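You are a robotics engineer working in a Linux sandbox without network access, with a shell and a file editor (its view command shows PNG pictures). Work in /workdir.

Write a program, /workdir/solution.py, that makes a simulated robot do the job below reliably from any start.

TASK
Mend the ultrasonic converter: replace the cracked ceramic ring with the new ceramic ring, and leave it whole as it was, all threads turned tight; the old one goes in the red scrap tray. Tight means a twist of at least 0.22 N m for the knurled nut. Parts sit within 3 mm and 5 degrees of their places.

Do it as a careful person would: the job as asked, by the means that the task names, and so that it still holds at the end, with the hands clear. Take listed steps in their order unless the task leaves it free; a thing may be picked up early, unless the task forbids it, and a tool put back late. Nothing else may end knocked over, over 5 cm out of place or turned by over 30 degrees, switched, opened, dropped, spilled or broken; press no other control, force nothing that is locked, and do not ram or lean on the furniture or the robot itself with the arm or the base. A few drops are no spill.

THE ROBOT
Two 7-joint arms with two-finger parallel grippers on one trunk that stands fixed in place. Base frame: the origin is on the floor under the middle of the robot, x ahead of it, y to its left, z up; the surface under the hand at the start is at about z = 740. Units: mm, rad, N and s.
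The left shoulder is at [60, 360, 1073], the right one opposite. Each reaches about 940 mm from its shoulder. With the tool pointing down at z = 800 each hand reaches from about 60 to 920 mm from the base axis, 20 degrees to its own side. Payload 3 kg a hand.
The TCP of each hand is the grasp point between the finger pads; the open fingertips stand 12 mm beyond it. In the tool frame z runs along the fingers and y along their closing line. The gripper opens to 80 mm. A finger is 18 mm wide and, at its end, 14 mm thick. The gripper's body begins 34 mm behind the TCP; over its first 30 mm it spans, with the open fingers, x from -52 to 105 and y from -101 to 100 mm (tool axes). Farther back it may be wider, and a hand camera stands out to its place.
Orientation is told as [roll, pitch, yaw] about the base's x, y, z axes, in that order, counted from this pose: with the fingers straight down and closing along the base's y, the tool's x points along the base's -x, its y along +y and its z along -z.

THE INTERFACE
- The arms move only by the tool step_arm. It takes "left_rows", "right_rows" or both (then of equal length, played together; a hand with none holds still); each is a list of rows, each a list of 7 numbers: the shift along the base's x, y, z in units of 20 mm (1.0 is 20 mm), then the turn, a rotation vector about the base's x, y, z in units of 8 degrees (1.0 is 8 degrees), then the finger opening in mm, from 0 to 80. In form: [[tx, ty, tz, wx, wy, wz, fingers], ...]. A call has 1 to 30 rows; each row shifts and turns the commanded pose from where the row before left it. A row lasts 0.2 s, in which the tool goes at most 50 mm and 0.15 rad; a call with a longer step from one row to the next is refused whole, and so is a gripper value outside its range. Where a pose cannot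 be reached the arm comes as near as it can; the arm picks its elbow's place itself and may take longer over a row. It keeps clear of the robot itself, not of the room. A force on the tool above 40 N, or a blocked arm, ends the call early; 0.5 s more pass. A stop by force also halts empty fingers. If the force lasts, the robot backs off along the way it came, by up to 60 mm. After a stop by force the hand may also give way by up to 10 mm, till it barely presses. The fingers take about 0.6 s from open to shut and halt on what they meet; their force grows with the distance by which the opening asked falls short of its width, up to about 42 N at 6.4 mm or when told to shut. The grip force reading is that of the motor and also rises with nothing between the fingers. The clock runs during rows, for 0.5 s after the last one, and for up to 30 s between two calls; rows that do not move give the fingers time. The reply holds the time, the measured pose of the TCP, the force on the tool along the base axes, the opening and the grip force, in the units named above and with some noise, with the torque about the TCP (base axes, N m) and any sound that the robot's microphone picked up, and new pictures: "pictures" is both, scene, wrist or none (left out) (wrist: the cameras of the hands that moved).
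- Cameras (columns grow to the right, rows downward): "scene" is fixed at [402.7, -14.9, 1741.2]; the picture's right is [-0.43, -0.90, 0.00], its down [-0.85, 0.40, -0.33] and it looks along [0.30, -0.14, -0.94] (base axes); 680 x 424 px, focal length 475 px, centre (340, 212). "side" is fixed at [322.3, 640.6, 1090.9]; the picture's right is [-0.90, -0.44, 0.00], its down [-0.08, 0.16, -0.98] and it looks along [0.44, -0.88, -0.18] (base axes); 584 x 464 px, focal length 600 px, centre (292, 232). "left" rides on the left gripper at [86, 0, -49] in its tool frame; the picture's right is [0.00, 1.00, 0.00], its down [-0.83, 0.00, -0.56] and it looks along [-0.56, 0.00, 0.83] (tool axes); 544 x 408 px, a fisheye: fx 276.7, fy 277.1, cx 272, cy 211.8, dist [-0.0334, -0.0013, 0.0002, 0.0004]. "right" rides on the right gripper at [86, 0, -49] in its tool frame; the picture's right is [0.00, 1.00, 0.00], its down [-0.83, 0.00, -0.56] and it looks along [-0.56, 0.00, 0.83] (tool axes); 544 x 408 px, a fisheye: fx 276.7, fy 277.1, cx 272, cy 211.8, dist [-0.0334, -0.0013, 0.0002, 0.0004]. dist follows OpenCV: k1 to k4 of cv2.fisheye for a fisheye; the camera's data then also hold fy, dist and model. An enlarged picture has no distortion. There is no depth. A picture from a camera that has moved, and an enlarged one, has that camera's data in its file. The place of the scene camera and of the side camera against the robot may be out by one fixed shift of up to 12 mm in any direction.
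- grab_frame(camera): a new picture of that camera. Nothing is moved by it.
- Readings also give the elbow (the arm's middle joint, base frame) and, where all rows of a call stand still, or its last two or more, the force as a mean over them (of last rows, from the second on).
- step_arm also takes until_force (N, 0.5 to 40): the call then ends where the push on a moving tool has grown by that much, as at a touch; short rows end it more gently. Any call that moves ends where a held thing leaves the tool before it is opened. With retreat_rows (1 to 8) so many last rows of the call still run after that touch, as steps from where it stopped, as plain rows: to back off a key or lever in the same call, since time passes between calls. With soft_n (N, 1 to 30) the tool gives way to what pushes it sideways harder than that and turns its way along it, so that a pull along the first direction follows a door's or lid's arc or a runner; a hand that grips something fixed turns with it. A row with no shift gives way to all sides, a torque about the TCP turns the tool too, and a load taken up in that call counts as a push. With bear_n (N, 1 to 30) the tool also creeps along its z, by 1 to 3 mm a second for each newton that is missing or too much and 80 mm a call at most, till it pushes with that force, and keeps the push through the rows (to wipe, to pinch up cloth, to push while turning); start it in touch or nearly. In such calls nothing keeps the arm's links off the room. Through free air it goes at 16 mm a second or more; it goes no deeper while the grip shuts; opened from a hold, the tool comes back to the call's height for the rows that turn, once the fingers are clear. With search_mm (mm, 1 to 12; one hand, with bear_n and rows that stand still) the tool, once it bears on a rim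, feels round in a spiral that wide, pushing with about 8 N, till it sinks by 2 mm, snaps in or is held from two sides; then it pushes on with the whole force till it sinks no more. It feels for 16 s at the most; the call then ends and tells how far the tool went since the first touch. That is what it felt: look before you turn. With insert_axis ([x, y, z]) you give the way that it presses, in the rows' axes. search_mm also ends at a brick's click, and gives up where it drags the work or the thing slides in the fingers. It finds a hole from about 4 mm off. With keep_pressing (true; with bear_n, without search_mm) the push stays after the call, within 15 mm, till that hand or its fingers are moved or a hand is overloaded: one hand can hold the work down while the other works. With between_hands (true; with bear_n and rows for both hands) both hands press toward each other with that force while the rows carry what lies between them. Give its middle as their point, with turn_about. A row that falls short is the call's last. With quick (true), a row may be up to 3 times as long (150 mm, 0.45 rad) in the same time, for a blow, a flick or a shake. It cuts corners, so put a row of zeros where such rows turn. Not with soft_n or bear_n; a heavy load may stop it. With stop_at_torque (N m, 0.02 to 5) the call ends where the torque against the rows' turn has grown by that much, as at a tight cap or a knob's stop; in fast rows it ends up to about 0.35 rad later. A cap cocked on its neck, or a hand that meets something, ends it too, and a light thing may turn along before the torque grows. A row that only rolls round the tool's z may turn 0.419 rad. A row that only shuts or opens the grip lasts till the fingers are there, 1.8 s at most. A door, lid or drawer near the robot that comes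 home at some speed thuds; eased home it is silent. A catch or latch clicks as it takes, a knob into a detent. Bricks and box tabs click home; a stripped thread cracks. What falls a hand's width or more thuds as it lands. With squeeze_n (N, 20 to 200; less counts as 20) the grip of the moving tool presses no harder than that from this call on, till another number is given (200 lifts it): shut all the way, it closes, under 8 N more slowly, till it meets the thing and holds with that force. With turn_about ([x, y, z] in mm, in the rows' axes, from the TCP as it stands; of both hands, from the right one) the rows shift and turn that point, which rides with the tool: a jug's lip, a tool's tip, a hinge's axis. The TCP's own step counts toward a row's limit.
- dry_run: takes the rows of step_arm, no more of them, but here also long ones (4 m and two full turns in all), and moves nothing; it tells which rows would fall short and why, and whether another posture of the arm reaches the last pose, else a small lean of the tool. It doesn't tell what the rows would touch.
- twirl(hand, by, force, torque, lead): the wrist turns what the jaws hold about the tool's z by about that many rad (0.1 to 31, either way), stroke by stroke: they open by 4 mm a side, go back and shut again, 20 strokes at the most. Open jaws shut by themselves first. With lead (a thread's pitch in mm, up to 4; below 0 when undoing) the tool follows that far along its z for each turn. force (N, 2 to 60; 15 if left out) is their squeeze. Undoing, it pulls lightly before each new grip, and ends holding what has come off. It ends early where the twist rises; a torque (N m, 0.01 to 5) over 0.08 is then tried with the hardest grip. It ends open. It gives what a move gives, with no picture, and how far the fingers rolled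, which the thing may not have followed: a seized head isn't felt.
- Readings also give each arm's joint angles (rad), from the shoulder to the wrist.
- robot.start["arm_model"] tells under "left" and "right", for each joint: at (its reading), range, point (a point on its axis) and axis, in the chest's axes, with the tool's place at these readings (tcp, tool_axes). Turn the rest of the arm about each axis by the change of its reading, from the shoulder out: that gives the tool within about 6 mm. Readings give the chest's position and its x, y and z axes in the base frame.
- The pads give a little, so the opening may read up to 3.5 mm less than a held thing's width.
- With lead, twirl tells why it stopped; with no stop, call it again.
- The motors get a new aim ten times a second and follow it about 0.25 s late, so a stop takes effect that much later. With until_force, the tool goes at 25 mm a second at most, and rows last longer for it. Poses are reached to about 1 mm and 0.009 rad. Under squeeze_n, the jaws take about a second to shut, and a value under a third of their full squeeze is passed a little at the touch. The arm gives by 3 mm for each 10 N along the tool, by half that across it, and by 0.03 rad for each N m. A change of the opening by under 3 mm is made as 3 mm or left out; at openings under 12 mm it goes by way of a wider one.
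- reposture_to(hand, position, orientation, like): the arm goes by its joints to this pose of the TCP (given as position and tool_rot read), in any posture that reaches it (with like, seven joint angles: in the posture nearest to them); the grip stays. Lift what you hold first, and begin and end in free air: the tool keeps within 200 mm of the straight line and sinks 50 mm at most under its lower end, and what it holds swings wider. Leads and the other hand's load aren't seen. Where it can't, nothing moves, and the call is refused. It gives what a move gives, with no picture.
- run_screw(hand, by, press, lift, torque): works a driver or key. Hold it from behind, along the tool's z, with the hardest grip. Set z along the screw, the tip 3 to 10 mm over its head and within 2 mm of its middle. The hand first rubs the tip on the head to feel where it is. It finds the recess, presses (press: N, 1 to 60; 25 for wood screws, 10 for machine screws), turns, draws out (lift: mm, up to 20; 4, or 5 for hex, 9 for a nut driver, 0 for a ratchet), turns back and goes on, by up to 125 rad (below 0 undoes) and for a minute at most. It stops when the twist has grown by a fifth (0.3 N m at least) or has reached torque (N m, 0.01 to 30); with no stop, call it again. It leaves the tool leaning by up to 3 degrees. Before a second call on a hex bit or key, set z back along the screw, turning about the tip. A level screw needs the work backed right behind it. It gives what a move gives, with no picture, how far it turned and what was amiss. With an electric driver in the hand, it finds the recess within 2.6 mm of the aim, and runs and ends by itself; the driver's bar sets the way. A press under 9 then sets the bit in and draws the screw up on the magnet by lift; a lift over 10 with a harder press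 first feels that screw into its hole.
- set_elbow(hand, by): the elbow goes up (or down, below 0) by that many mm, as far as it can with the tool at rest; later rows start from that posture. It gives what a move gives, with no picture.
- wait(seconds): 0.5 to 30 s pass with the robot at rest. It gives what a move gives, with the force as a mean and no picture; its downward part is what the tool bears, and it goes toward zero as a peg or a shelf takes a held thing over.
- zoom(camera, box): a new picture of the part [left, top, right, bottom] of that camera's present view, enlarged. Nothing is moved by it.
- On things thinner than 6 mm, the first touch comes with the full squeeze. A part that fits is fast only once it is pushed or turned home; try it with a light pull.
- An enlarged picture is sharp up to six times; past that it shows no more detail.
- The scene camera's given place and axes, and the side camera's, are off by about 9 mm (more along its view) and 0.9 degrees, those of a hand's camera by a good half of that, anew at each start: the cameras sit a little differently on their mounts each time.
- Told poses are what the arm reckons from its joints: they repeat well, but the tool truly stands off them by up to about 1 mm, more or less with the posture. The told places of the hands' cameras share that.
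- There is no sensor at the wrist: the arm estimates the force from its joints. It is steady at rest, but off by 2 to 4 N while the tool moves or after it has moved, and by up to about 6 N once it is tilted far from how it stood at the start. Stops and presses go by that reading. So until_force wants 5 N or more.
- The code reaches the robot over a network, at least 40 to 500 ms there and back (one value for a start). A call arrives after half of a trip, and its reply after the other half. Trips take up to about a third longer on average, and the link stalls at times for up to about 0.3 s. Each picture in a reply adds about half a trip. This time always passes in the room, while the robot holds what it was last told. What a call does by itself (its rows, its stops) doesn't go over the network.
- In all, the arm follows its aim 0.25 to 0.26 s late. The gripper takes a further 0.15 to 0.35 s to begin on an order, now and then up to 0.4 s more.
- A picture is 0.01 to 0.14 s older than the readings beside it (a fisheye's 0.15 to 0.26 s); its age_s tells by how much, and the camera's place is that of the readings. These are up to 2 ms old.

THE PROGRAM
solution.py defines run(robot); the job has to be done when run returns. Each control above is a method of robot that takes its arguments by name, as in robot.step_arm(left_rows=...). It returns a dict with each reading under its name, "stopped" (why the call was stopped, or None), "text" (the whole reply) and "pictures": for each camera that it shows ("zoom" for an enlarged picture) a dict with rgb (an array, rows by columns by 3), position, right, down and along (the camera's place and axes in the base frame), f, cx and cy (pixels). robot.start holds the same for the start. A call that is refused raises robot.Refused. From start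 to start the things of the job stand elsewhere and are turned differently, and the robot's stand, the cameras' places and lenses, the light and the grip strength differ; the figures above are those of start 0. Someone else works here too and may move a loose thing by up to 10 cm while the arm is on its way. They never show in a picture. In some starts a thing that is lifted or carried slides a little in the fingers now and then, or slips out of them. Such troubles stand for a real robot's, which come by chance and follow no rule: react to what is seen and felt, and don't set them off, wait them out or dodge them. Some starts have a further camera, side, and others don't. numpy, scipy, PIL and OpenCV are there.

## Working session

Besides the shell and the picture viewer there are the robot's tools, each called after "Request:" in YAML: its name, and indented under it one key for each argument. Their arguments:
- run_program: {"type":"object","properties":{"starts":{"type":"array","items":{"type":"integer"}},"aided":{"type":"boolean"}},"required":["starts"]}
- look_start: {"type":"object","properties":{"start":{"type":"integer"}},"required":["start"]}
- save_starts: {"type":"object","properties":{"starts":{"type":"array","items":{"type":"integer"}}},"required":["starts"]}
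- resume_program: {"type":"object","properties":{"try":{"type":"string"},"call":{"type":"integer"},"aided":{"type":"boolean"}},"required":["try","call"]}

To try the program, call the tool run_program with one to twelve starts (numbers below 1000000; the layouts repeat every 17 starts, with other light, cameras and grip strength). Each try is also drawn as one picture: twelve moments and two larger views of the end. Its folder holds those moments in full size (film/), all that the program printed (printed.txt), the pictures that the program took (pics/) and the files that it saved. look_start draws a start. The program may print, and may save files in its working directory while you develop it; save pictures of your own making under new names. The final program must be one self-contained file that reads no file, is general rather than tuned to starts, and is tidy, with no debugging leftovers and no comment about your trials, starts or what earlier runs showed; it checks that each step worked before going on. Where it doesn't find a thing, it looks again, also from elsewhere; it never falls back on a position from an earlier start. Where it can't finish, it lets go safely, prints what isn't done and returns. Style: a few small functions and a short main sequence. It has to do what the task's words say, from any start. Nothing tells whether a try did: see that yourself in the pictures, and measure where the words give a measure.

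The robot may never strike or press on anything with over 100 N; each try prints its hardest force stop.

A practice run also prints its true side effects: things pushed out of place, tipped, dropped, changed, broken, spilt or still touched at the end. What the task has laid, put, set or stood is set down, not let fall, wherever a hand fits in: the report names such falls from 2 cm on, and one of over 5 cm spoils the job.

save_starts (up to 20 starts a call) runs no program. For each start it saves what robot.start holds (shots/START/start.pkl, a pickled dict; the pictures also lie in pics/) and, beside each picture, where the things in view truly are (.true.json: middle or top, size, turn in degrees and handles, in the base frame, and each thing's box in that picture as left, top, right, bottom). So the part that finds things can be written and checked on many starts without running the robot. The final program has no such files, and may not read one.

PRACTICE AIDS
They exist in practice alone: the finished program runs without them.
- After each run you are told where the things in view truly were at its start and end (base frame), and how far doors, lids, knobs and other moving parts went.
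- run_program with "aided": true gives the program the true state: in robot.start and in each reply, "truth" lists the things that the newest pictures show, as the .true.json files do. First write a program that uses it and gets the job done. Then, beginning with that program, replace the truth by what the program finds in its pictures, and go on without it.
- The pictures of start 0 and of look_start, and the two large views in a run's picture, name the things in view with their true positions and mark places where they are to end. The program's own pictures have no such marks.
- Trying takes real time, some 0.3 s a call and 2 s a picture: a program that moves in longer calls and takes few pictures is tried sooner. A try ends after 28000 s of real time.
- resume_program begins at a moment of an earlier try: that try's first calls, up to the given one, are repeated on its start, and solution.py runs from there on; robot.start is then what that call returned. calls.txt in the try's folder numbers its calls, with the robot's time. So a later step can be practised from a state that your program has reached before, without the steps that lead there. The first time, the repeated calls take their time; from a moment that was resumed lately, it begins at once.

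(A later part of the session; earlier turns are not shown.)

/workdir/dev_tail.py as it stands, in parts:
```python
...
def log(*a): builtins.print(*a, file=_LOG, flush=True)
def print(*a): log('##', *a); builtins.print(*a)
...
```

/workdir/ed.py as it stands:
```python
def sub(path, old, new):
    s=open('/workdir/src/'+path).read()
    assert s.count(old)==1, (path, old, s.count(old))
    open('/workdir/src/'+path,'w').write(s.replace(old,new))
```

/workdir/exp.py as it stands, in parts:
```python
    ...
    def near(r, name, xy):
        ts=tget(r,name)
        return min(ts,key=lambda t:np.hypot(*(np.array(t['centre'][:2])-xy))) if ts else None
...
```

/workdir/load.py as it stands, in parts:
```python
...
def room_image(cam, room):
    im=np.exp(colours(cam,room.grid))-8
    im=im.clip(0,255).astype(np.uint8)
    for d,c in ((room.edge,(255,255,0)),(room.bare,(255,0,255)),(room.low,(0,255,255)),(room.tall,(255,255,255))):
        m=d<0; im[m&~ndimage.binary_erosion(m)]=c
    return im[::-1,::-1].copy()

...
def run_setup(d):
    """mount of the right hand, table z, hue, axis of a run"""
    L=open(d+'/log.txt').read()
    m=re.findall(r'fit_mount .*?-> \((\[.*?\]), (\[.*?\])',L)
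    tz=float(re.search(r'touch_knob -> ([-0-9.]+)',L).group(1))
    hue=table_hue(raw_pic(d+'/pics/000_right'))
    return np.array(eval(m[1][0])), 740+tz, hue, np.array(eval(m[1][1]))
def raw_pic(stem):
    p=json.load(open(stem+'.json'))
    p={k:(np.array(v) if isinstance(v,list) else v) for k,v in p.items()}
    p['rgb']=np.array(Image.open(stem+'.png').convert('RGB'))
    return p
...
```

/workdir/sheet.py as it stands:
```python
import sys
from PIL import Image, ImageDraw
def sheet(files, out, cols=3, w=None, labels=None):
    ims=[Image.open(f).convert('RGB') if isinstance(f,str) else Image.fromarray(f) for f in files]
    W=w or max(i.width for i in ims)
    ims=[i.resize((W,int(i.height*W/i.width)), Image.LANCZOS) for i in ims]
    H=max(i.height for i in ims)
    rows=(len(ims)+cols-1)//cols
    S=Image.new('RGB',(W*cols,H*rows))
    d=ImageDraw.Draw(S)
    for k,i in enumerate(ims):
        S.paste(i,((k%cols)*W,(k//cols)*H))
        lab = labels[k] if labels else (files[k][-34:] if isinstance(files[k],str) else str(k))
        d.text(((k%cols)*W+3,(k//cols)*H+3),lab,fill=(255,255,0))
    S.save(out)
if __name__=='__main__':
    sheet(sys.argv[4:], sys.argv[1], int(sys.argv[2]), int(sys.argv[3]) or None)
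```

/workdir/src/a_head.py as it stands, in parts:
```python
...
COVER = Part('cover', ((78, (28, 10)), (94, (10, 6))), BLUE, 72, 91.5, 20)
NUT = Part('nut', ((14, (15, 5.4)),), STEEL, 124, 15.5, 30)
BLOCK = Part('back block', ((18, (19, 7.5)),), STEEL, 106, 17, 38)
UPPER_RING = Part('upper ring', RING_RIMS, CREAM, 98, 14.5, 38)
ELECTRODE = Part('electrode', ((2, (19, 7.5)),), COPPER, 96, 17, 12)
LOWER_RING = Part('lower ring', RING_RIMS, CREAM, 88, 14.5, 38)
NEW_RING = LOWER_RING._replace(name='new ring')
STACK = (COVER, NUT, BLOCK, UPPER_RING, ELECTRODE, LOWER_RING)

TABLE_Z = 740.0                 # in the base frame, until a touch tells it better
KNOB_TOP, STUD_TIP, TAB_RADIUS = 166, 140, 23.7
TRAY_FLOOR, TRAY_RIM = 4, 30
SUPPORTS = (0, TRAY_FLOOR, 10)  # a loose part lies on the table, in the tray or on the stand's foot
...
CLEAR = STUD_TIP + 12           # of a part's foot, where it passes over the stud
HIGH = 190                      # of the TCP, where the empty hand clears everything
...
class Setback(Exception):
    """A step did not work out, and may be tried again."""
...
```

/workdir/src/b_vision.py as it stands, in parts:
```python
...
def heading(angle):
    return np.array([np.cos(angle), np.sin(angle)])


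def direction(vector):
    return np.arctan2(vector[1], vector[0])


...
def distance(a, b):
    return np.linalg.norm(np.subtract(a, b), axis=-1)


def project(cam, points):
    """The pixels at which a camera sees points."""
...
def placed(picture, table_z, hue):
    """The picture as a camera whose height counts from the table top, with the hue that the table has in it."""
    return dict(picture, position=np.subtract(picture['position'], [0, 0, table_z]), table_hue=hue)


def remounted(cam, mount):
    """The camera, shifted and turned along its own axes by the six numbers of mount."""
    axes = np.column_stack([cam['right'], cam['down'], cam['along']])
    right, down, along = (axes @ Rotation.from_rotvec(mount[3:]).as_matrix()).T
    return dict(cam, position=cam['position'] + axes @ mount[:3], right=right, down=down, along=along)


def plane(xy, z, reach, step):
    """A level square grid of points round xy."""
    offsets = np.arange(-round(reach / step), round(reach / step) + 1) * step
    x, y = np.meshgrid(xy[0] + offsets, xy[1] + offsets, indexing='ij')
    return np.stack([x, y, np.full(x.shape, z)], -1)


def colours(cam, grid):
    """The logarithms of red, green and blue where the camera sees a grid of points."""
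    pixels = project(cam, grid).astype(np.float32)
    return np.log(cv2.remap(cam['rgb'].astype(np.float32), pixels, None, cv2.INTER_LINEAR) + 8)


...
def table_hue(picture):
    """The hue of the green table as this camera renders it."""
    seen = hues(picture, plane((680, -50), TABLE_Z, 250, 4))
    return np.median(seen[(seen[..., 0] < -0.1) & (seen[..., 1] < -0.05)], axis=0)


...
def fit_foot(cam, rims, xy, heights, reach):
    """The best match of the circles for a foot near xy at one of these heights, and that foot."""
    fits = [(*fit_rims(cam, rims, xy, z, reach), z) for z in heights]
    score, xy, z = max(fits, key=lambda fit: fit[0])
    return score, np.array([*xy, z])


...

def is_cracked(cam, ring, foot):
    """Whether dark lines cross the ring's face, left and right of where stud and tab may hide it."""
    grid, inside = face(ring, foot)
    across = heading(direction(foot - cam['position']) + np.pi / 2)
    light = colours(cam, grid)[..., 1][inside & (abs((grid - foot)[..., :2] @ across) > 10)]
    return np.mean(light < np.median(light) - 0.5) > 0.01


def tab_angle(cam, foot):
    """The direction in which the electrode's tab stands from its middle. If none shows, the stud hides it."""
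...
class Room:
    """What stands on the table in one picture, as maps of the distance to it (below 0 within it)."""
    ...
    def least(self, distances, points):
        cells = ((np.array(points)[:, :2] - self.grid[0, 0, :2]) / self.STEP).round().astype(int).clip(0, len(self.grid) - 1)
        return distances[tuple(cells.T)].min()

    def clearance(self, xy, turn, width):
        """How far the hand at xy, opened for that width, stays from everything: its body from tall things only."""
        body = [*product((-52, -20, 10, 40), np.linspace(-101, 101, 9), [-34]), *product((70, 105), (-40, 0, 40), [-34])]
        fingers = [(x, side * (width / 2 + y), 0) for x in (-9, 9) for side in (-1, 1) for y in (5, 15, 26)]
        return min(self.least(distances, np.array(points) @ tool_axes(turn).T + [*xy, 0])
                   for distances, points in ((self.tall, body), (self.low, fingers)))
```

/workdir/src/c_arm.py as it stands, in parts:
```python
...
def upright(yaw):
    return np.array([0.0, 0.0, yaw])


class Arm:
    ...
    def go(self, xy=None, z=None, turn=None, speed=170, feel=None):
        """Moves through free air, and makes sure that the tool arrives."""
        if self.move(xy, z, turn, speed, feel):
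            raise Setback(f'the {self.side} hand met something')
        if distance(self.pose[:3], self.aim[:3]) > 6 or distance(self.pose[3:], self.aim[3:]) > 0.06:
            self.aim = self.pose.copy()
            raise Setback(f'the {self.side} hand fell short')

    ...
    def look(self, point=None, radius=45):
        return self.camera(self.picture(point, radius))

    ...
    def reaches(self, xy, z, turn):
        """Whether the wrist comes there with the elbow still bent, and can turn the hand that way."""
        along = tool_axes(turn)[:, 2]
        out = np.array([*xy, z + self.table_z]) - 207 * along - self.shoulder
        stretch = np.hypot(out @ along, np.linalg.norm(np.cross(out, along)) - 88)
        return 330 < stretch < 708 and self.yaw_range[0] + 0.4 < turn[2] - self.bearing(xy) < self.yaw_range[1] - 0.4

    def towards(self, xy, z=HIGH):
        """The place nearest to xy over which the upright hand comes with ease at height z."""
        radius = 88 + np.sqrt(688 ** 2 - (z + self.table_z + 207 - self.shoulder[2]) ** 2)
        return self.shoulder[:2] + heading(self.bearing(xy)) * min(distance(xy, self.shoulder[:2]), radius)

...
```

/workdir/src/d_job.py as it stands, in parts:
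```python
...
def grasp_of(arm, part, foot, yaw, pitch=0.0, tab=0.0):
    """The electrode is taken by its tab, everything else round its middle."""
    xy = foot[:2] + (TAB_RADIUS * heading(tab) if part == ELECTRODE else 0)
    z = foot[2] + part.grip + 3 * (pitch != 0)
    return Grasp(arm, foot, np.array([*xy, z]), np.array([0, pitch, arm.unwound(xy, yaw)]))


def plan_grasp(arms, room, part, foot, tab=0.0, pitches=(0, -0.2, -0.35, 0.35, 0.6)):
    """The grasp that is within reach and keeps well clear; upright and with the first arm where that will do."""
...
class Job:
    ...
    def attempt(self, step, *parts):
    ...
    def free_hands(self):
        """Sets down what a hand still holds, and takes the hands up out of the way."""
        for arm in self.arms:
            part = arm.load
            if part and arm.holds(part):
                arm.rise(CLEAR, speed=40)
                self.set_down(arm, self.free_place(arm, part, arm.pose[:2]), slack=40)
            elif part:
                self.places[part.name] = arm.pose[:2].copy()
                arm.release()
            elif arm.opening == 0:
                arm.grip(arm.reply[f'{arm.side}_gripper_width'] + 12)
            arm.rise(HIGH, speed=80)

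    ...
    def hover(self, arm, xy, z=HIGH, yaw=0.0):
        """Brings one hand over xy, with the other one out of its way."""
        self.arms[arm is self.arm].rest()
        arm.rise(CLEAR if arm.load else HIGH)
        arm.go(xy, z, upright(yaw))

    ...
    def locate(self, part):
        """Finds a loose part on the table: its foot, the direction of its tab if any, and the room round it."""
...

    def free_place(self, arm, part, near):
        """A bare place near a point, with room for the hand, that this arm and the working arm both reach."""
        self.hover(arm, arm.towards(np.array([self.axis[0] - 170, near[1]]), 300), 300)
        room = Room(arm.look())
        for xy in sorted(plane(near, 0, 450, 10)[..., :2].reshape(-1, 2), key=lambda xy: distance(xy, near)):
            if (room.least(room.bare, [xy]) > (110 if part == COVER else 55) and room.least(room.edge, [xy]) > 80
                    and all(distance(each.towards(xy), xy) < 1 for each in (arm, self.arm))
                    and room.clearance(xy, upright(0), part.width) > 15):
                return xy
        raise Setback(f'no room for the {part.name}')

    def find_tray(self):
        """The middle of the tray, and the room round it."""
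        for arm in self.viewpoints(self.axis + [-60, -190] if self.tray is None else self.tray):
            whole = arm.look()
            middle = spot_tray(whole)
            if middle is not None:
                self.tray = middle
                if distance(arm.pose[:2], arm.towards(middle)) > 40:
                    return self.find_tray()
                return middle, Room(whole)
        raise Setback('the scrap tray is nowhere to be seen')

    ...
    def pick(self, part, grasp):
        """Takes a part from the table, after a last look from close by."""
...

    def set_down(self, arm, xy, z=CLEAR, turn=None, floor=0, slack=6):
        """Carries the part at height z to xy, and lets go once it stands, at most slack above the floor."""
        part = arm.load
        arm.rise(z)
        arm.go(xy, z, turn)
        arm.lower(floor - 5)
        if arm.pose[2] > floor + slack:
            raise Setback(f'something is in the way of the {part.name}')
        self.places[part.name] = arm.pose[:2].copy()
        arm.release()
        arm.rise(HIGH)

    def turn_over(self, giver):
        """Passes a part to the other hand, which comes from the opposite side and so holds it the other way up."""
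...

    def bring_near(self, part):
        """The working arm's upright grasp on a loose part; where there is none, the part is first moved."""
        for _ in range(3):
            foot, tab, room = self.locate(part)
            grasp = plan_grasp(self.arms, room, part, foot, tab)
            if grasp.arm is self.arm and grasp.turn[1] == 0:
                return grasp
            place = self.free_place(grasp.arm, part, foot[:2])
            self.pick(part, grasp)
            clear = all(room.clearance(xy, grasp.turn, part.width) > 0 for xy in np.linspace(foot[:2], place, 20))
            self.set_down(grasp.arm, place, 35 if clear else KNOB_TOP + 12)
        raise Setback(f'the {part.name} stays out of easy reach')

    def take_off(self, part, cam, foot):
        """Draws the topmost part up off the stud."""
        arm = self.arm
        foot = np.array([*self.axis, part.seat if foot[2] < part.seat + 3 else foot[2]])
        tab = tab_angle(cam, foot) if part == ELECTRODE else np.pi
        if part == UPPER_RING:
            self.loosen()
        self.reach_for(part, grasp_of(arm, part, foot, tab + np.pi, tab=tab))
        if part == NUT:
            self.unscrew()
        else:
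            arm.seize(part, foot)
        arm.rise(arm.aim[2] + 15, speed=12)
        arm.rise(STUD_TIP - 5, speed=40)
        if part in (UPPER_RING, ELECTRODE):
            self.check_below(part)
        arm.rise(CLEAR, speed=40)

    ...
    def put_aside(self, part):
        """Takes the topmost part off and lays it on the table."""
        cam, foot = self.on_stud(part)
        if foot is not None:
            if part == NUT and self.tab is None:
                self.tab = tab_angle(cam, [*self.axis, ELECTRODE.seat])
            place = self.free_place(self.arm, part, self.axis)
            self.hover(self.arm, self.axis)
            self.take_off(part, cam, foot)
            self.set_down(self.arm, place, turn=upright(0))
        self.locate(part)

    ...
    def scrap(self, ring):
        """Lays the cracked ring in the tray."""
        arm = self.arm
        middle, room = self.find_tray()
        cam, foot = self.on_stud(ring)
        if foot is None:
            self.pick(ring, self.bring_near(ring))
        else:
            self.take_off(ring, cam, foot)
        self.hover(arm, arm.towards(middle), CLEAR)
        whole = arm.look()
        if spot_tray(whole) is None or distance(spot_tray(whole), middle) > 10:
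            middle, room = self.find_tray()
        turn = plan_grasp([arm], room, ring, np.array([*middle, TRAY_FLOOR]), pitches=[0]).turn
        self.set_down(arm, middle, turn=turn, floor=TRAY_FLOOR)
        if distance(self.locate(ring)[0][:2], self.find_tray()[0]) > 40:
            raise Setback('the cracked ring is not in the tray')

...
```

View /workdir/runs/029_start27/film.png

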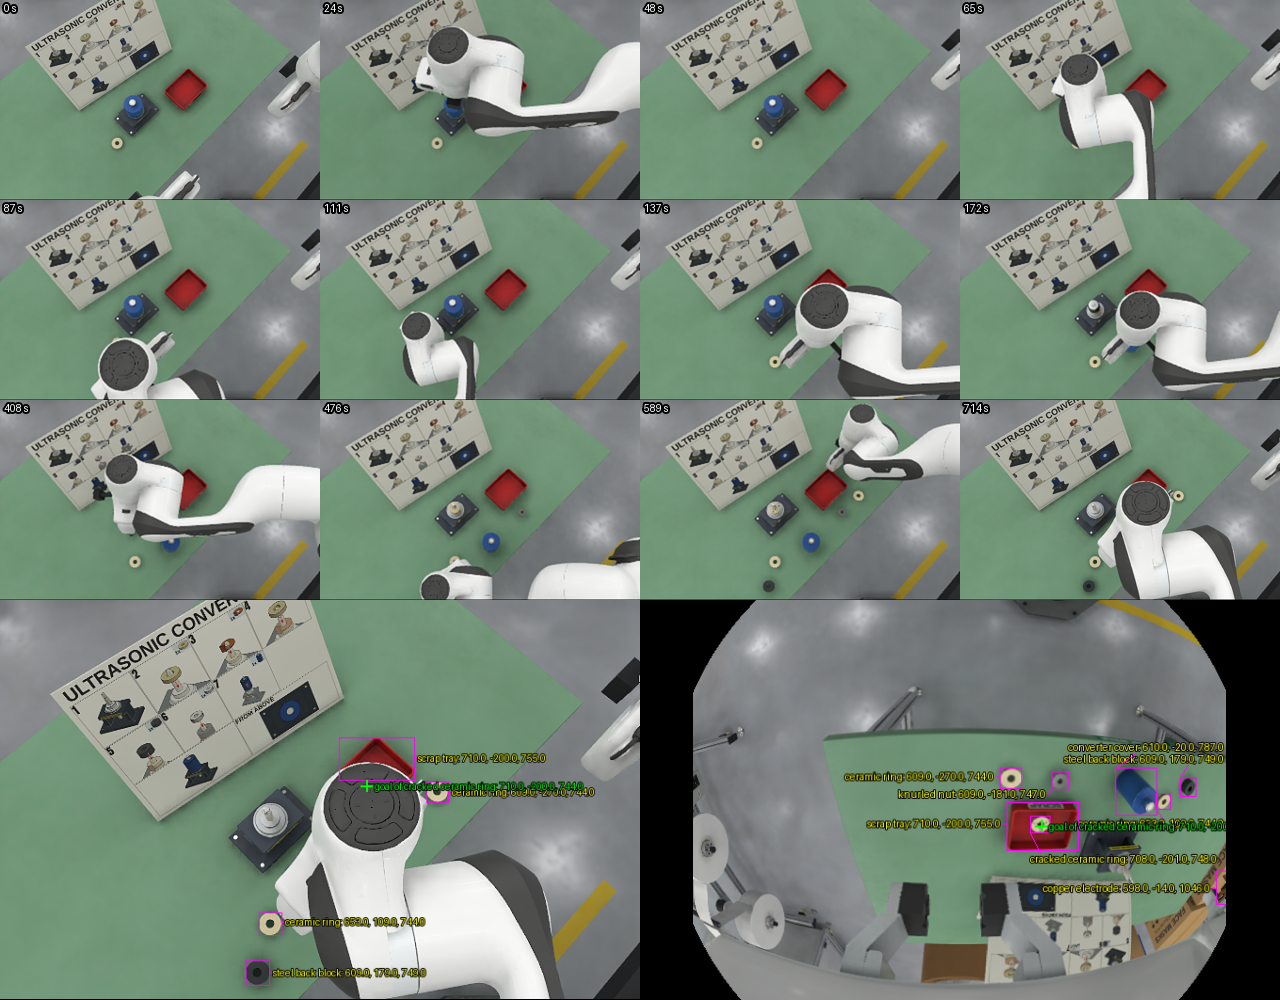

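```bash
cd /workdir && cat > t_room.py <<'E'
exec(open('load.py').read())
d='runs/027_start27'
L=open(d+'/log.txt').read()
m=re.findall(r'fit_mount .*?-> \((\[.*?\]), (\[.*?\])',L)
tz=740+float(re.search(r'touch_knob -> ([-0-9.]+)',L).group(1))
cam=remounted(placed(raw_pic('runs/029_start27/pics/330_left'),tz,table_hue(raw_pic(d+'/pics/000_left'))),np.array(eval(m[2][0])))
room=Room(cam)
im=room_image(cam,room)[::-1,::-1].copy()
R=88+np.sqrt(688**2-(HIGH+740+207-1073)**2); print(R)
for xy in plane((600,0),0,450,10)[...,:2].reshape(-1,2):
    if max(distance(xy,(60,360)),distance(xy,(60,-360)))>R: continue
    c=((xy-room.grid[0,0,:2])/2).round().astype(int)
    if c.min()<0 or c.max()>=len(im): continue
    for ease,col in ((0.5,(0,0,255)),(0.6,(255,128,0)),(1,(255,0,0))):
        if room.least(room.bare,[xy])>55*ease and room.least(room.edge,[xy])>80*ease and room.clearance(xy,upright(0),38)>15*ease:
            im[c[0]-1:c[0]+2,c[1]-1:c[1]+2]=col
Image.fromarray(im[::-1,::-1]).resize((1042,1042)).save('v/a.png')
E
python3 t_room.py
```

```text
773.0167881154447
```

View /workdir/v/a.png

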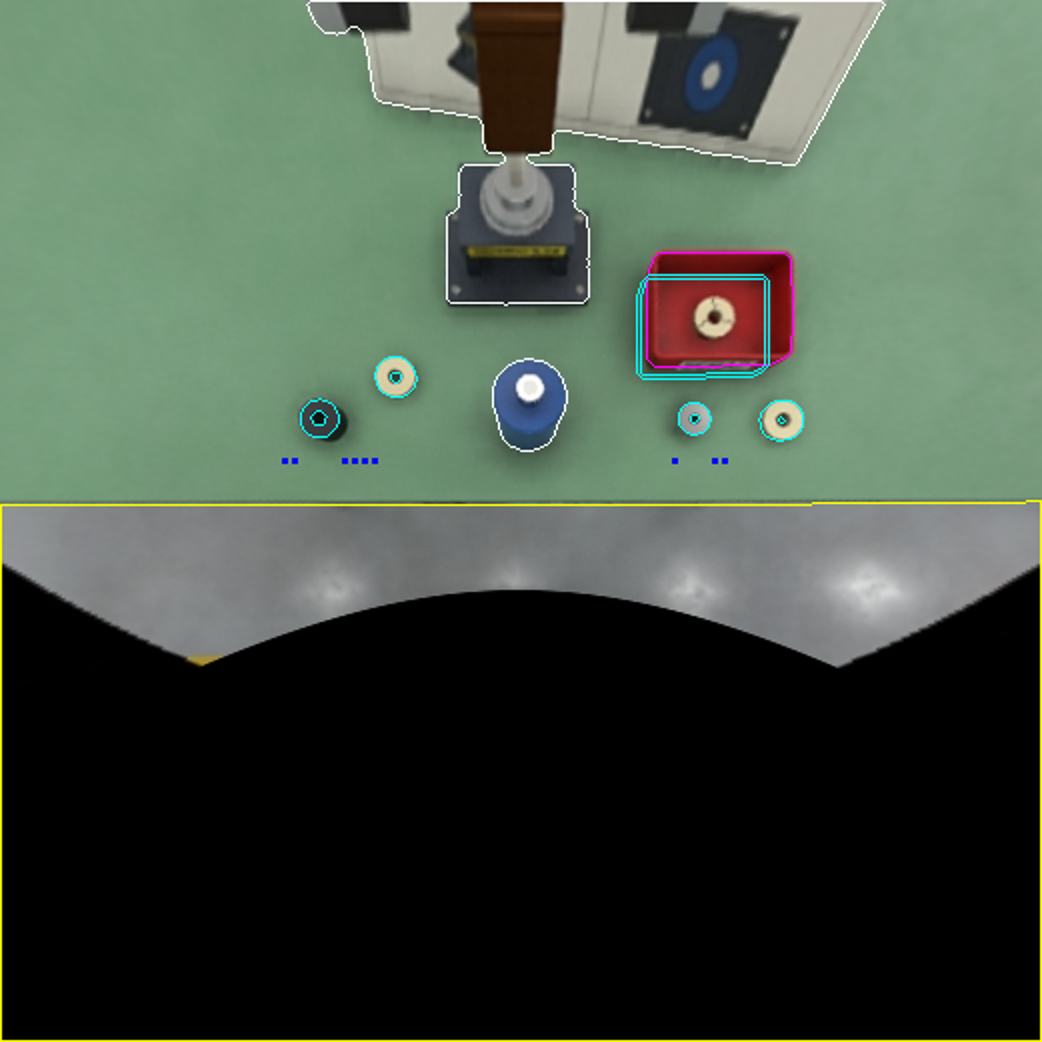

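```bash
cd /workdir && python3 - <<'E'
from ed import sub
s=open('src/d_job.py').read()
a=s.index("    def free_place(self"); b=s.index("    def find_tray(self")
s=s[:a]+'''    def free_place(self, arm, part, near, pitch=0.0):
        """A bare place near a point, and a turn for the hand there; roomy and in the working arm's reach if it can be."""
        self.hover(arm, arm.towards(np.array([self.axis[0] - 170, near[1]]), 300), 300)
        room = Room(arm.look())
        places = sorted(plane(near, 0, 450, 10)[..., :2].reshape(-1, 2), key=lambda xy: distance(xy, near))
        for fetcher, ease, yaw, xy in product((self.arm, arm), (1, 0.6), (0, np.pi / 2, -np.pi / 2), places):
            turn = np.array([0, pitch, yaw])
            if (room.least(room.bare, [xy]) > ease * (110 if part == COVER else 55)
                    and room.least(room.edge, [xy]) > ease * 80
                    and all(distance(each.towards(xy), xy) < 1 for each in (arm, fetcher))
                    and arm.reaches(xy, part.grip, turn) and room.clearance(xy, turn, part.width) > ease * 15):
                return xy, turn
        raise Setback(f'no room for the {part.name}')

'''+s[b:]
a=s.index("    def bring_near(self"); b=s.index("    def take_off(self")
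s=s[:a]+'''    def survey(self, part):
        """How a loose part is best taken, and the room round it."""
        foot, tab, room = self.locate(part)
        return plan_grasp(self.arms, room, part, foot, tab), room

    def relocate(self, part, grasp, room):
        """Moves a loose part to a free place, close above the table if the way is clear."""
        place, turn = self.free_place(grasp.arm, part, grasp.foot[:2], grasp.turn[1])
        self.pick(part, grasp)
        way = zip(np.linspace(grasp.foot[:2], place, 20), np.linspace(grasp.turn, turn, 20))
        clear = all(room.clearance(*pose, part.width) > 0 for pose in way)
        self.set_down(grasp.arm, place, turn, 35 if clear else KNOB_TOP + 12)

    def bring_near(self, part):
        """The working arm's upright grasp on a loose part; where there is none, the part or the cover is first moved."""
        for _ in range(4):
            grasp, room = self.survey(part)
            cramped = room.clearance(grasp.tcp[:2], grasp.turn, part.width) < 3
            if cramped and part != COVER and distance(self.places.get(COVER.name, np.inf), grasp.foot[:2]) < 140:
                self.relocate(COVER, *self.survey(COVER))
            elif grasp.arm is not self.arm or grasp.turn[1] != 0:
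                self.relocate(part, grasp, room)
            else:
                return grasp
        raise Setback(f'the {part.name} stays out of easy reach')

'''+s[b:]
open('src/d_job.py','w').write(s)
sub('d_job.py',"def set_down(self, arm, xy, z=CLEAR, turn=None, floor=0, slack=6):","def set_down(self, arm, xy, turn, z=CLEAR, floor=0, slack=6):")
sub('d_job.py',"self.set_down(arm, self.free_place(arm, part, arm.pose[:2]), slack=40)","self.set_down(arm, *self.free_place(arm, part, arm.pose[:2]), slack=40)")
sub('d_job.py',"self.set_down(self.arm, place, turn=upright(0))","self.set_down(self.arm, *place)")
sub('d_job.py',"self.set_down(arm, middle, turn=turn, floor=TRAY_FLOOR)","self.set_down(arm, middle, turn, floor=TRAY_FLOOR)")
E
cat > scen/flip_e.py <<'E'
def scenario(job):
    def turn(part):
        g = job.bring_near(part)
        job.pick(part, g)
        job.turn_over(g.arm)
        job.free_hands()
    def looks(part):
        foot, tab, room = job.locate(part)
        arm = job.arm
        for shift, yaw in (((0, 0), 0.8), ((0, 0), -0.8), ((0, 0), 1.6), ((0, 0), -1.5), ((40, 0), 0), ((-50, 20), 0), ((0, -50), 0)):
            job.hover(arm, foot[:2] + shift, HIGH + 30, yaw)
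            log('LOOK top', part.name); arm.look([*foot[:2], 5], 55)
        for yaw in ((tab, tab + np.pi) if part == ELECTRODE else (0, 1, -1)):
            g = grasp_of(arm, part, foot * [1, 1, 0], yaw, 0, tab)
            if arm.reaches(g.tcp[:2], 50, g.turn):
                job.hover(arm, g.tcp[:2], HIGH, g.turn[2])
                z = 52 if room.clearance(g.tcp[:2], g.turn, part.width) > 0 else 75
                arm.go(z=z, feel=8)
                log('LOOK close', part.name, z); arm.look([*foot[:2], 5])
    global TRIES
    TRIES = 2
    job.attempt(turn, ELECTRODE)
    job.attempt(looks, ELECTRODE)
    job.attempt(turn, NUT)
    job.attempt(looks, NUT)
E
python3 scen.py runs/027_start27 260 scen/flip_e.py
```

```text
981 solution.py
{'new ring': [651.7, 109.1], 'cover': [608.8, -21.0], 'nut': [608.0, -180.9], 'back block': [608.6, 178.5], 'upper ring': [608.4, -270.5], 'electrode': [768.4, -350.0], 'lower ring': [707.3, -201.4]}
```

Request:
resume_program:
  try: "027_start27"
  call: 260
  aided: true

```text
start 27: the program ran to its end; ended at 933 s after 141 calls; force stops 0; side effects: none; picture: runs/030_start27/film.png
truly, at the start (base frame, mm): ceramic ring middle [743.0, 110.0, 744.0], turned -167.0 degrees; converter cover middle [770.0, -10.0, 859.0], turned -90.0 degrees; red scrap tray top [710.0, -200.0, 744.0], turned -90.0 degrees; scrap tray middle [710.0, -200.0, 755.0], turned -90.0 degrees
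truly, at the end (base frame, mm): ceramic ring middle [653.0, 109.0, 744.0], turned -167.0 degrees; copper electrode middle [580.0, 84.0, 741.0], turned 89.0 degrees; ceramic ring middle [609.0, -270.0, 744.0], turned -89.0 degrees; steel back block middle [609.0, 179.0, 749.0], turned -90.0 degrees; knurled nut middle [610.0, -183.0, 747.0], turned 0.0 degrees; converter cover middle [610.0, -20.0, 787.0], turned -90.0 degrees; cracked ceramic ring middle [708.0, -201.0, 748.0], turned -89.0 degrees; red scrap tray top [710.0, -200.0, 744.0], turned -90.0 degrees; scrap tray middle [710.0, -200.0, 755.0], turned -90.0 degrees
The converter is mended.
```

```bash
cd /workdir && grep -v "zoom$" runs/030_start27/log.txt | grep -v "step_" | sed 's/true.*\(electrode [^|]*\).*\(nut [^|]*\).*/true \1 \2/' | cut -c1-170 | sed -n 16,120p; python3 sheet.py v/a.png 6 270 $(ls runs/030_start27/pics/*zoom.png | tail -30)
```

```text
>> reach_for electrode Grasp(right [770.0, -350.7, 0.0] [746.4, -351.8, 17.0] [0.0, 0.0, 2.5])
> turn_over right
> free_place left electrode [599.3, -13.8]
= free_place -> ([579.3, 76.2], [0.0, 0.0, -1.6]) 
> set_down left [579.3, 76.2] [0.0, 0.0, -1.6]
> locate electrode
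== spot_parts electrode -> ([579.7, 76.5]) 0.2s
           true electrode 580,84 z-15 y89 TILT 159  nut 609,-181 z0 y90 
== fit_foot ((2, (19, 7.5))) [579.7, 76.5] -> (0.69, [577.8, 77.5, 10.0]) 0.1s
== tab_angle [577.8, 77.5, 10.0] -> 1.44 0.1s
= locate -> ([577.8, 77.5, 10.0], 1.44, .) 
LOOK top electrode
           true electrode 580,84 z-15 y89 TILT 159  nut 609,-181 z0 y90 
LOOK top electrode
           true electrode 580,84 z-15 y89 TILT 159  nut 609,-181 z0 y90 
LOOK top electrode
           true electrode 580,84 z-15 y89 TILT 159  nut 609,-181 z0 y90 
LOOK top electrode
           true electrode 580,84 z-15 y89 TILT 159  nut 609,-181 z0 y90 
LOOK top electrode
           true electrode 580,84 z-15 y89 TILT 159  nut 609,-181 z0 y90 
LOOK top electrode
           true electrode 580,84 z-15 y89 TILT 159  nut 609,-181 z0 y90 
LOOK top electrode
           true electrode 580,84 z-15 y89 TILT 159  nut 609,-181 z0 y90 
LOOK close electrode 75
           true electrode 580,84 z-15 y89 TILT 159  nut 609,-181 z0 y90 
> bring_near nut
>> survey nut
>>> locate nut
==== spot_parts nut -> ([607.1, -181.7], [648.1, 46.3], [731.1, -73.7]) 0.2s
           true electrode 580,84 z-15 y89 TILT 159  nut 609,-181 z0 y90 
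==== fit_foot ((14, (15, 5.4))) [607.1, -181.7] -> (0.96, [608.5, -180.8, 0.0]) 0.1s
=== locate -> ([608.5, -180.8, 0.0], 0.0, .) 
=== plan_grasp (right, left) nut -> Grasp(right [608.5, -180.8, 0.0] [608.5, -180.8, 15.5] [0.0, 0.0, 0.0]) 0.1s
== survey -> (Grasp(right [608.5, -180.8, 0.0] [608.5, -180.8, 15.5] [0.0, 0.0, 0.0]), .) 
= bring_near -> Grasp(right [608.5, -180.8, 0.0] [608.5, -180.8, 15.5] [0.0, 0.0, 0.0]) 
> pick nut Grasp(right [608.5, -180.8, 0.0] [608.5, -180.8, 15.5] [0.0, 0.0, 0.0])
           true electrode 580,84 z-15 y89 TILT 159  nut 609,-181 z0 y90 
== fit_foot ((14, (15, 5.4))) [608.5, -180.8] -> (0.94, [608.7, -181.6, 0.0]) 0.0s
>> reach_for nut Grasp(right [608.7, -181.6, 0.0] [608.7, -181.6, 15.5] [0.0, 0.0, 0.0])
> turn_over right
> free_place left nut [599.2, -13.3]
= free_place -> ([609.2, -183.3], [0.0, 0.0, 0.0]) 
> set_down left [609.2, -183.3] [0.0, 0.0, 0.0]
> locate nut
== spot_parts nut -> ([607.7, -183.5], [647.7, 47.5], [730.7, -72.5]) 0.2s
           true electrode 580,84 z-15 y89 TILT 159  nut 610,-183 z0 y0 TILT 180 
== fit_foot ((14, (15, 5.4))) [607.7, -183.5] -> (0.92, [607.8, -183.3, 0.0]) 0.0s
= locate -> ([607.8, -183.3, 0.0], 0.0, .) 
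LOOK top nut
           true electrode 580,84 z-15 y89 TILT 159  nut 610,-183 z0 y0 TILT 180 
LOOK top nut
           true electrode 580,84 z-15 y89 TILT 159  nut 610,-183 z0 y0 TILT 180 
LOOK top nut
           true electrode 580,84 z-15 y89 TILT 159  nut 610,-183 z0 y0 TILT 180 
LOOK top nut
           true electrode 580,84 z-15 y89 TILT 159  nut 610,-183 z0 y0 TILT 180 
LOOK top nut
           true electrode 580,84 z-15 y89 TILT 159  nut 610,-183 z0 y0 TILT 180 
LOOK top nut
           true electrode 580,84 z-15 y89 TILT 159  nut 610,-183 z0 y0 TILT 180 
LOOK top nut
           true electrode 580,84 z-15 y89 TILT 159  nut 610,-183 z0 y0 TILT 180 
LOOK close nut 52
           true electrode 580,84 z-15 y89 TILT 159  nut 610,-183 z0 y0 TILT 180 
LOOK close nut 52
           true electrode 580,84 z-15 y89 TILT 159  nut 610,-183 z0 y0 TILT 180 
LOOK close nut 52
           true electrode 580,84 z-15 y89 TILT 159  nut 610,-183 z0 y0 TILT 180 
## The converter is mended.
> withdraw
```

View /workdir/v/a.png

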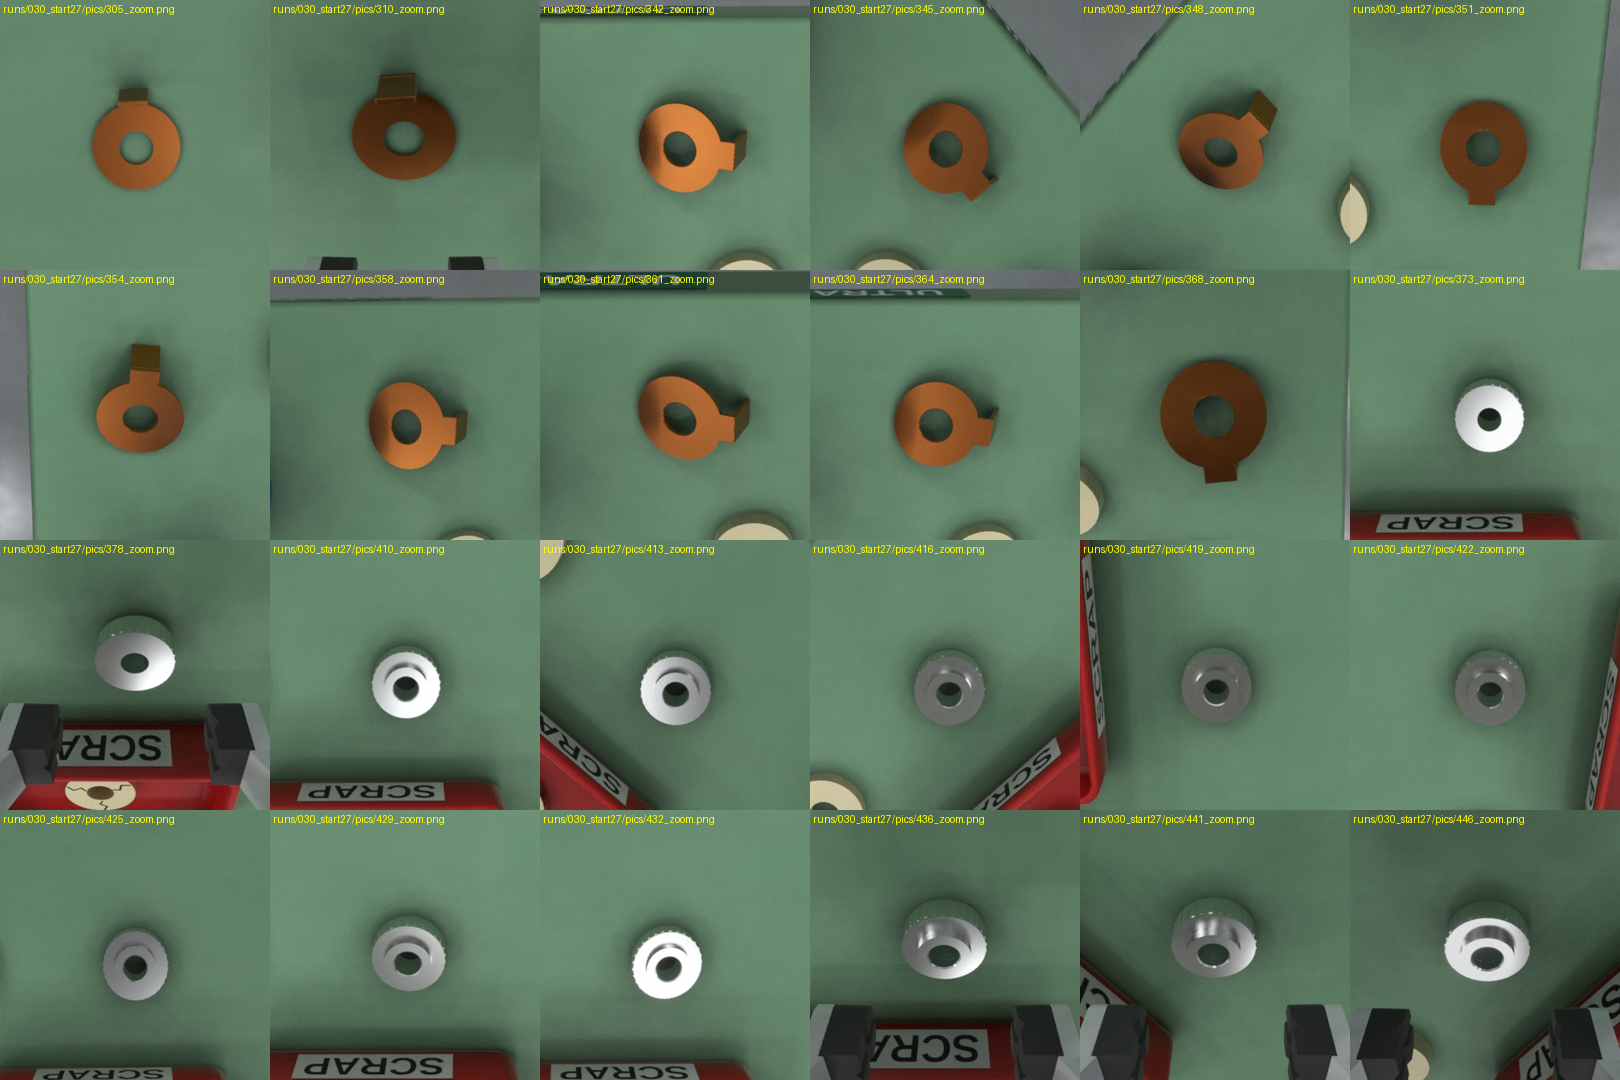

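```bash
cd /workdir && cat > t_up.py <<'E'
exec(open('load.py').read())
def tipped(cam, pivot, rotvec):
    turn = Rotation.from_rotvec(rotvec).apply
    return dict(cam, position=pivot + turn(cam['position'] - pivot), **{axis: turn(cam[axis]) for axis in ('right', 'down', 'along')})
def pics_of(d, setup):
    mount,tz,hue,axis=run_setup(setup)
    for f in sorted(glob.glob(d+'/pics/*_zoom.png')):
        yield f, remounted(placed(raw_pic(f[:-4]),tz,hue),mount)
if __name__=='__main__':
  for f,cam in pics_of('runs/030_start27','runs/027_start27'):
    n=int(f.split('/')[-1][:3])
    if n>=373:
        xy=np.array([608.,-182])
        out=[fit_foot(cam,NUT.rims,xy,SUPPORTS,8)]
        for h in (8,9,10,11):
            out.append(fit_foot(cam,((h,(15,)),(14,(9.5,5.4))),xy,SUPPORTS,8))
    else:
        xy,tab=(np.array([578.,77]),1.44) if n>310 else (np.array([770.,-350]),np.pi)
        s,foot=fit_foot(cam,ELECTRODE.rims,xy,SUPPORTS,8); t=tab_angle(cam,foot)
        out=[(s,foot),(t,foot[:0])]
        for tb in (t,tab):
            out.append(fit_foot(tipped(cam,[*xy,8.7],0.367*np.array([-np.sin(tb),np.cos(tb),0])),((8.7,(19,7.5)),),xy,SUPPORTS,8))
    print(n,round(cam['position'][2]),' '.join('%.2f %s'%(s,np.round(p,1).tolist()) for s,p in out))
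E
python3 t_up.py
```

```text
305 280 0.92 [768.5, -349.9, 4.0] -0.03 [] 0.82 [767.4, -349.9, 0.0] 0.64 [762.8, -349.8, 4.0]
310 113 0.89 [770.0, -350.8, 0.0] 3.19 [] 0.57 [763.2, -350.2, 0.0] 0.58 [763.2, -350.2, 0.0]
342 281 0.69 [579.7, 77.7, 4.0] 1.42 [] 0.91 [578.6, 77.7, 0.0] 0.91 [578.6, 77.7, 0.0]
345 281 0.81 [577.7, 76.4, 10.0] 1.47 [] 0.90 [578.5, 77.0, 0.0] 0.90 [578.5, 77.0, 0.0]
348 280 0.57 [581.0, 75.8, 0.0] 1.53 [] 0.89 [579.2, 78.0, 0.0] 0.88 [579.1, 78.0, 0.0]
351 281 0.87 [578.7, 75.9, 10.0] 1.55 [] 0.90 [578.7, 76.8, 0.0] 0.90 [578.7, 76.8, 0.0]
354 281 0.60 [579.7, 77.0, 0.0] 1.55 [] 0.89 [579.6, 77.8, 0.0] 0.88 [579.5, 77.9, 0.0]
358 281 0.78 [579.8, 77.7, 4.0] 1.49 [] 0.90 [579.2, 77.5, 0.0] 0.90 [579.1, 77.5, 0.0]
361 280 0.51 [582.4, 76.3, 0.0] 1.34 [] 0.87 [578.8, 77.8, 0.0] 0.90 [578.9, 77.8, 0.0]
364 280 0.72 [577.8, 77.2, 10.0] 1.44 [] 0.90 [578.8, 77.8, 0.0] 0.90 [578.8, 77.8, 0.0]
368 136 0.71 [578.9, 75.2, 10.0] 1.52 [] 0.91 [579.4, 76.8, 0.0] 0.91 [579.3, 76.8, 0.0]
373 280 0.96 [608.4, -180.8, 0.0] 0.53 [606.6, -180.8, 10.0] 0.57 [606.1, -180.7, 10.0] 0.61 [608.0, -180.8, 4.0] 0.65 [607.8, -180.8, 4.0]
378 110 0.93 [608.7, -181.6, 0.0] 0.47 [610.6, -181.6, 4.0] 0.52 [609.8, -181.6, 4.0] 0.48 [609.0, -181.5, 4.0] 0.44 [607.8, -181.5, 4.0]
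410 279 0.92 [607.8, -183.4, 0.0] 0.77 [607.8, -183.3, 4.0] 0.78 [609.0, -183.4, 0.0] 0.79 [608.7, -183.4, 0.0] 0.78 [608.6, -183.4, 0.0]
413 280 0.91 [607.8, -184.2, 0.0] 0.75 [607.8, -184.2, 4.0] 0.77 [608.6, -183.3, 0.0] 0.78 [608.5, -183.4, 0.0] 0.79 [608.3, -183.6, 0.0]
416 280 0.74 [608.3, -182.5, 0.0] 0.60 [608.4, -182.5, 4.0] 0.62 [609.2, -183.4, 0.0] 0.65 [609.0, -183.3, 0.0] 0.64 [608.8, -183.0, 0.0]
419 280 0.72 [608.4, -185.0, 0.0] 0.58 [608.5, -184.8, 4.0] 0.59 [608.4, -185.1, 4.0] 0.61 [608.4, -183.9, 0.0] 0.61 [608.4, -184.2, 0.0]
422 280 0.69 [608.9, -182.4, 0.0] 0.57 [609.0, -182.4, 4.0] 0.60 [609.0, -183.6, 0.0] 0.62 [609.0, -183.4, 0.0] 0.62 [609.0, -183.2, 0.0]
425 280 0.94 [608.0, -183.3, 0.0] 0.75 [608.1, -183.3, 4.0] 0.76 [608.0, -183.3, 4.0] 0.76 [608.6, -183.4, 0.0] 0.76 [608.5, -183.3, 0.0]
429 281 0.71 [607.1, -182.9, 0.0] 0.65 [607.2, -183.0, 4.0] 0.73 [609.0, -183.3, 0.0] 0.77 [608.7, -183.2, 0.0] 0.78 [608.4, -183.1, 0.0]
432 280 0.92 [607.7, -183.6, 0.0] 0.73 [607.6, -183.6, 4.0] 0.76 [608.9, -183.0, 0.0] 0.77 [608.6, -183.1, 0.0] 0.77 [608.4, -183.2, 0.0]
436 112 0.52 [605.3, -183.7, 0.0] 0.51 [607.1, -183.8, 4.0] 0.60 [609.8, -183.9, 0.0] 0.70 [609.0, -183.9, 0.0] 0.69 [608.4, -183.9, 0.0]
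441 113 0.45 [606.8, -186.9, 0.0] 0.48 [607.6, -185.4, 4.0] 0.56 [607.1, -186.4, 4.0] 0.64 [609.0, -183.8, 0.0] 0.64 [608.5, -184.4, 0.0]
446 113 0.66 [606.8, -181.1, 0.0] 0.71 [607.5, -182.1, 4.0] 0.81 [607.2, -181.7, 4.0] 0.80 [608.9, -184.3, 0.0] 0.79 [608.6, -183.7, 0.0]
```

```bash
cd /workdir && python3 - <<'E'
from ed import sub
sub('b_vision.py','''def is_cracked(cam''','''def find_upturned(cam, part, xy, tab):
    """The foot of the part, if it lies near xy and looks more like being upside down than upright, else None."""
    if part in UPTURNED:
        rims, lean = UPTURNED[part]
        pivot, level = np.array([*xy, rims[0][0]]), Rotation.from_rotvec([*(lean * heading(tab + np.pi / 2)), 0]).apply
        axes = {axis: level(cam[axis]) for axis in ('right', 'down', 'along')}
        score, foot = fit_foot(dict(cam, position=pivot + level(cam['position'] - pivot), **axes), rims, xy, SUPPORTS, 8)
        if score > max(fit_foot(cam, part.rims, xy, SUPPORTS, 8)[0], 0.5):
            return foot
    return None


def is_cracked(cam''')
sub('a_head.py','''STACK = (COVER, NUT, BLOCK, UPPER_RING, ELECTRODE, LOWER_RING)
''','''STACK = (COVER, NUT, BLOCK, UPPER_RING, ELECTRODE, LOWER_RING)
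# The rims of the parts whose two sides differ, as they lie upside down, and how far they then lean.
UPTURNED = {NUT: (((10.3, (15,)), (14, (5.4,))), 0.0), ELECTRODE: (((8.7, (19, 7.5)),), 0.37)}
''')
E
cat > t_up2.py <<'E'
exec(open('load.py').read())
import sys
def pics_of(d, setup):
    mount,tz,hue,axis=run_setup(setup)
    for f in sorted(glob.glob(d+'/pics/*_zoom.png')):
        j=json.load(open(f[:-4]+'.json'))
        if 835<j['position'][2]<885: yield f, remounted(placed(raw_pic(f[:-4]),tz,hue),mount)
_ff=fit_foot; S=[]
def fit_foot(*a):
    r=_ff(*a); S.append(r[0]); return r
res={'nut':[],'electrode':[]}
for d,setup in [(d,d) for d in sorted(glob.glob('runs/02[347]_*'))]+[('runs/030_start27','runs/027_start27')]:
    if not os.path.exists(d+'/pics'): continue
    T=open(d+'/log.txt').read()
    picks=[(n,np.array(eval(a)),np.array(eval(b))) for n,a,b in re.findall(r'> pick (nut|electrode) Grasp\(right (\[.*?\]) (\[.*?\])',T)]
    if '030' in d: picks+=[('nut',np.array([607.8,-183.3,0]),np.array([607.8,-183.3,0])),('electrode',np.array([577.8,77.5,10]),np.array([*(np.array([577.8,77.5])+20*heading(1.44)),0]))]
    for f,cam in pics_of(d,setup):
        for n,foot,tcp in picks:
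            if distance(project(cam,foot+[0,0,8]),np.array(cam['rgb'].shape[1::-1])/2)<cam['rgb'].shape[0]*0.1:
                part=NUT if n=='nut' else ELECTRODE
                S.clear(); r=find_upturned(cam,part,foot[:2],direction(tcp-foot))
                res[n].append((round(S[0]-S[1],2),round(S[0],2),f[5:-9] if r is not None else ''))
                break
for n in res: print(n,sorted(res[n]))
E
python3 t_up2.py | sed 's/np.float64//g; s/np.float32//g'
```

```text
nut [((-0.41), (0.53), ''), ((-0.41), (0.53), ''), ((-0.41), (0.53), ''), ((-0.41), (0.53), ''), ((-0.41), (0.54), ''), ((-0.41), (0.56), ''), ((-0.4), (0.53), ''), ((-0.4), (0.53), ''), ((-0.4), (0.54), ''), ((-0.4), (0.54), ''), ((-0.4), (0.55), ''), ((-0.39), (0.53), ''), ((-0.39), (0.53), ''), ((-0.39), (0.56), ''), ((-0.38), (0.53), ''), ((-0.38), (0.54), ''), ((-0.35), (0.52), ''), ((-0.35), (0.53), ''), ((-0.03), (0.06), ''), ((-0.01), (0.01), ''), ((0.3), (0.96), '030_start27/pics/446'), ((0.37), (0.9), '030_start27/pics/436'), ((0.39), (0.85), '030_start27/pics/441'), ((0.41), (0.93), '027_start37/pics/475')]
electrode [((-0.74), (0.12), ''), ((-0.7), (0.17), ''), ((-0.7), (0.17), ''), ((-0.69), (0.18), ''), ((-0.68), (0.18), ''), ((-0.67), (0.2), ''), ((-0.67), (0.2), ''), ((-0.66), (0.18), ''), ((-0.66), (0.2), ''), ((-0.66), (0.2), ''), ((-0.65), (0.18), ''), ((-0.65), (0.22), ''), ((-0.64), (0.21), ''), ((-0.64), (0.21), ''), ((-0.64), (0.22), ''), ((-0.64), (0.22), ''), ((-0.63), (0.21), ''), ((-0.63), (0.23), ''), ((-0.63), (0.24), ''), ((-0.63), (0.25), ''), ((-0.63), (0.25), ''), ((-0.63), (0.26), ''), ((-0.62), (0.24), ''), ((-0.62), (0.25), ''), ((-0.62), (0.25), ''), ((-0.62), (0.27), ''), ((-0.59), (0.27), ''), ((-0.59), (0.28), ''), ((-0.57), (0.32), ''), ((-0.56), (0.13), ''), ((-0.55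), (0.33), ''), ((-0.54), (0.32), ''), ((-0.53), (0.12), ''), ((-0.42), (0.12), ''), ((-0.41), (0.53), ''), ((-0.4), (0.53), ''), ((-0.38), (0.52), ''), ((-0.37), (0.52), ''), ((-0.36), (0.53), ''), ((-0.36), (0.53), ''), ((-0.36), (0.54), ''), ((-0.35), (0.55), ''), ((-0.35), (0.55), ''), ((-0.35), (0.55), ''), ((-0.34), (0.55), ''), ((-0.34), (0.55), ''), ((-0.34), (0.55), ''), ((-0.34), (0.56), ''), ((-0.34), (0.57), ''), ((-0.33), (0.56), ''), ((-0.33), (0.56), ''), ((-0.33), (0.57), ''), ((-0.32), (0.57), ''), ((-0.31), (0.57), ''), ((-0.0), (0.08), ''), ((0.04), (0.05), ''), ((0.21), (0.91), '030_start27/pics/368'), ((0.23), (0.91), '027_start36/pics/378')]
```

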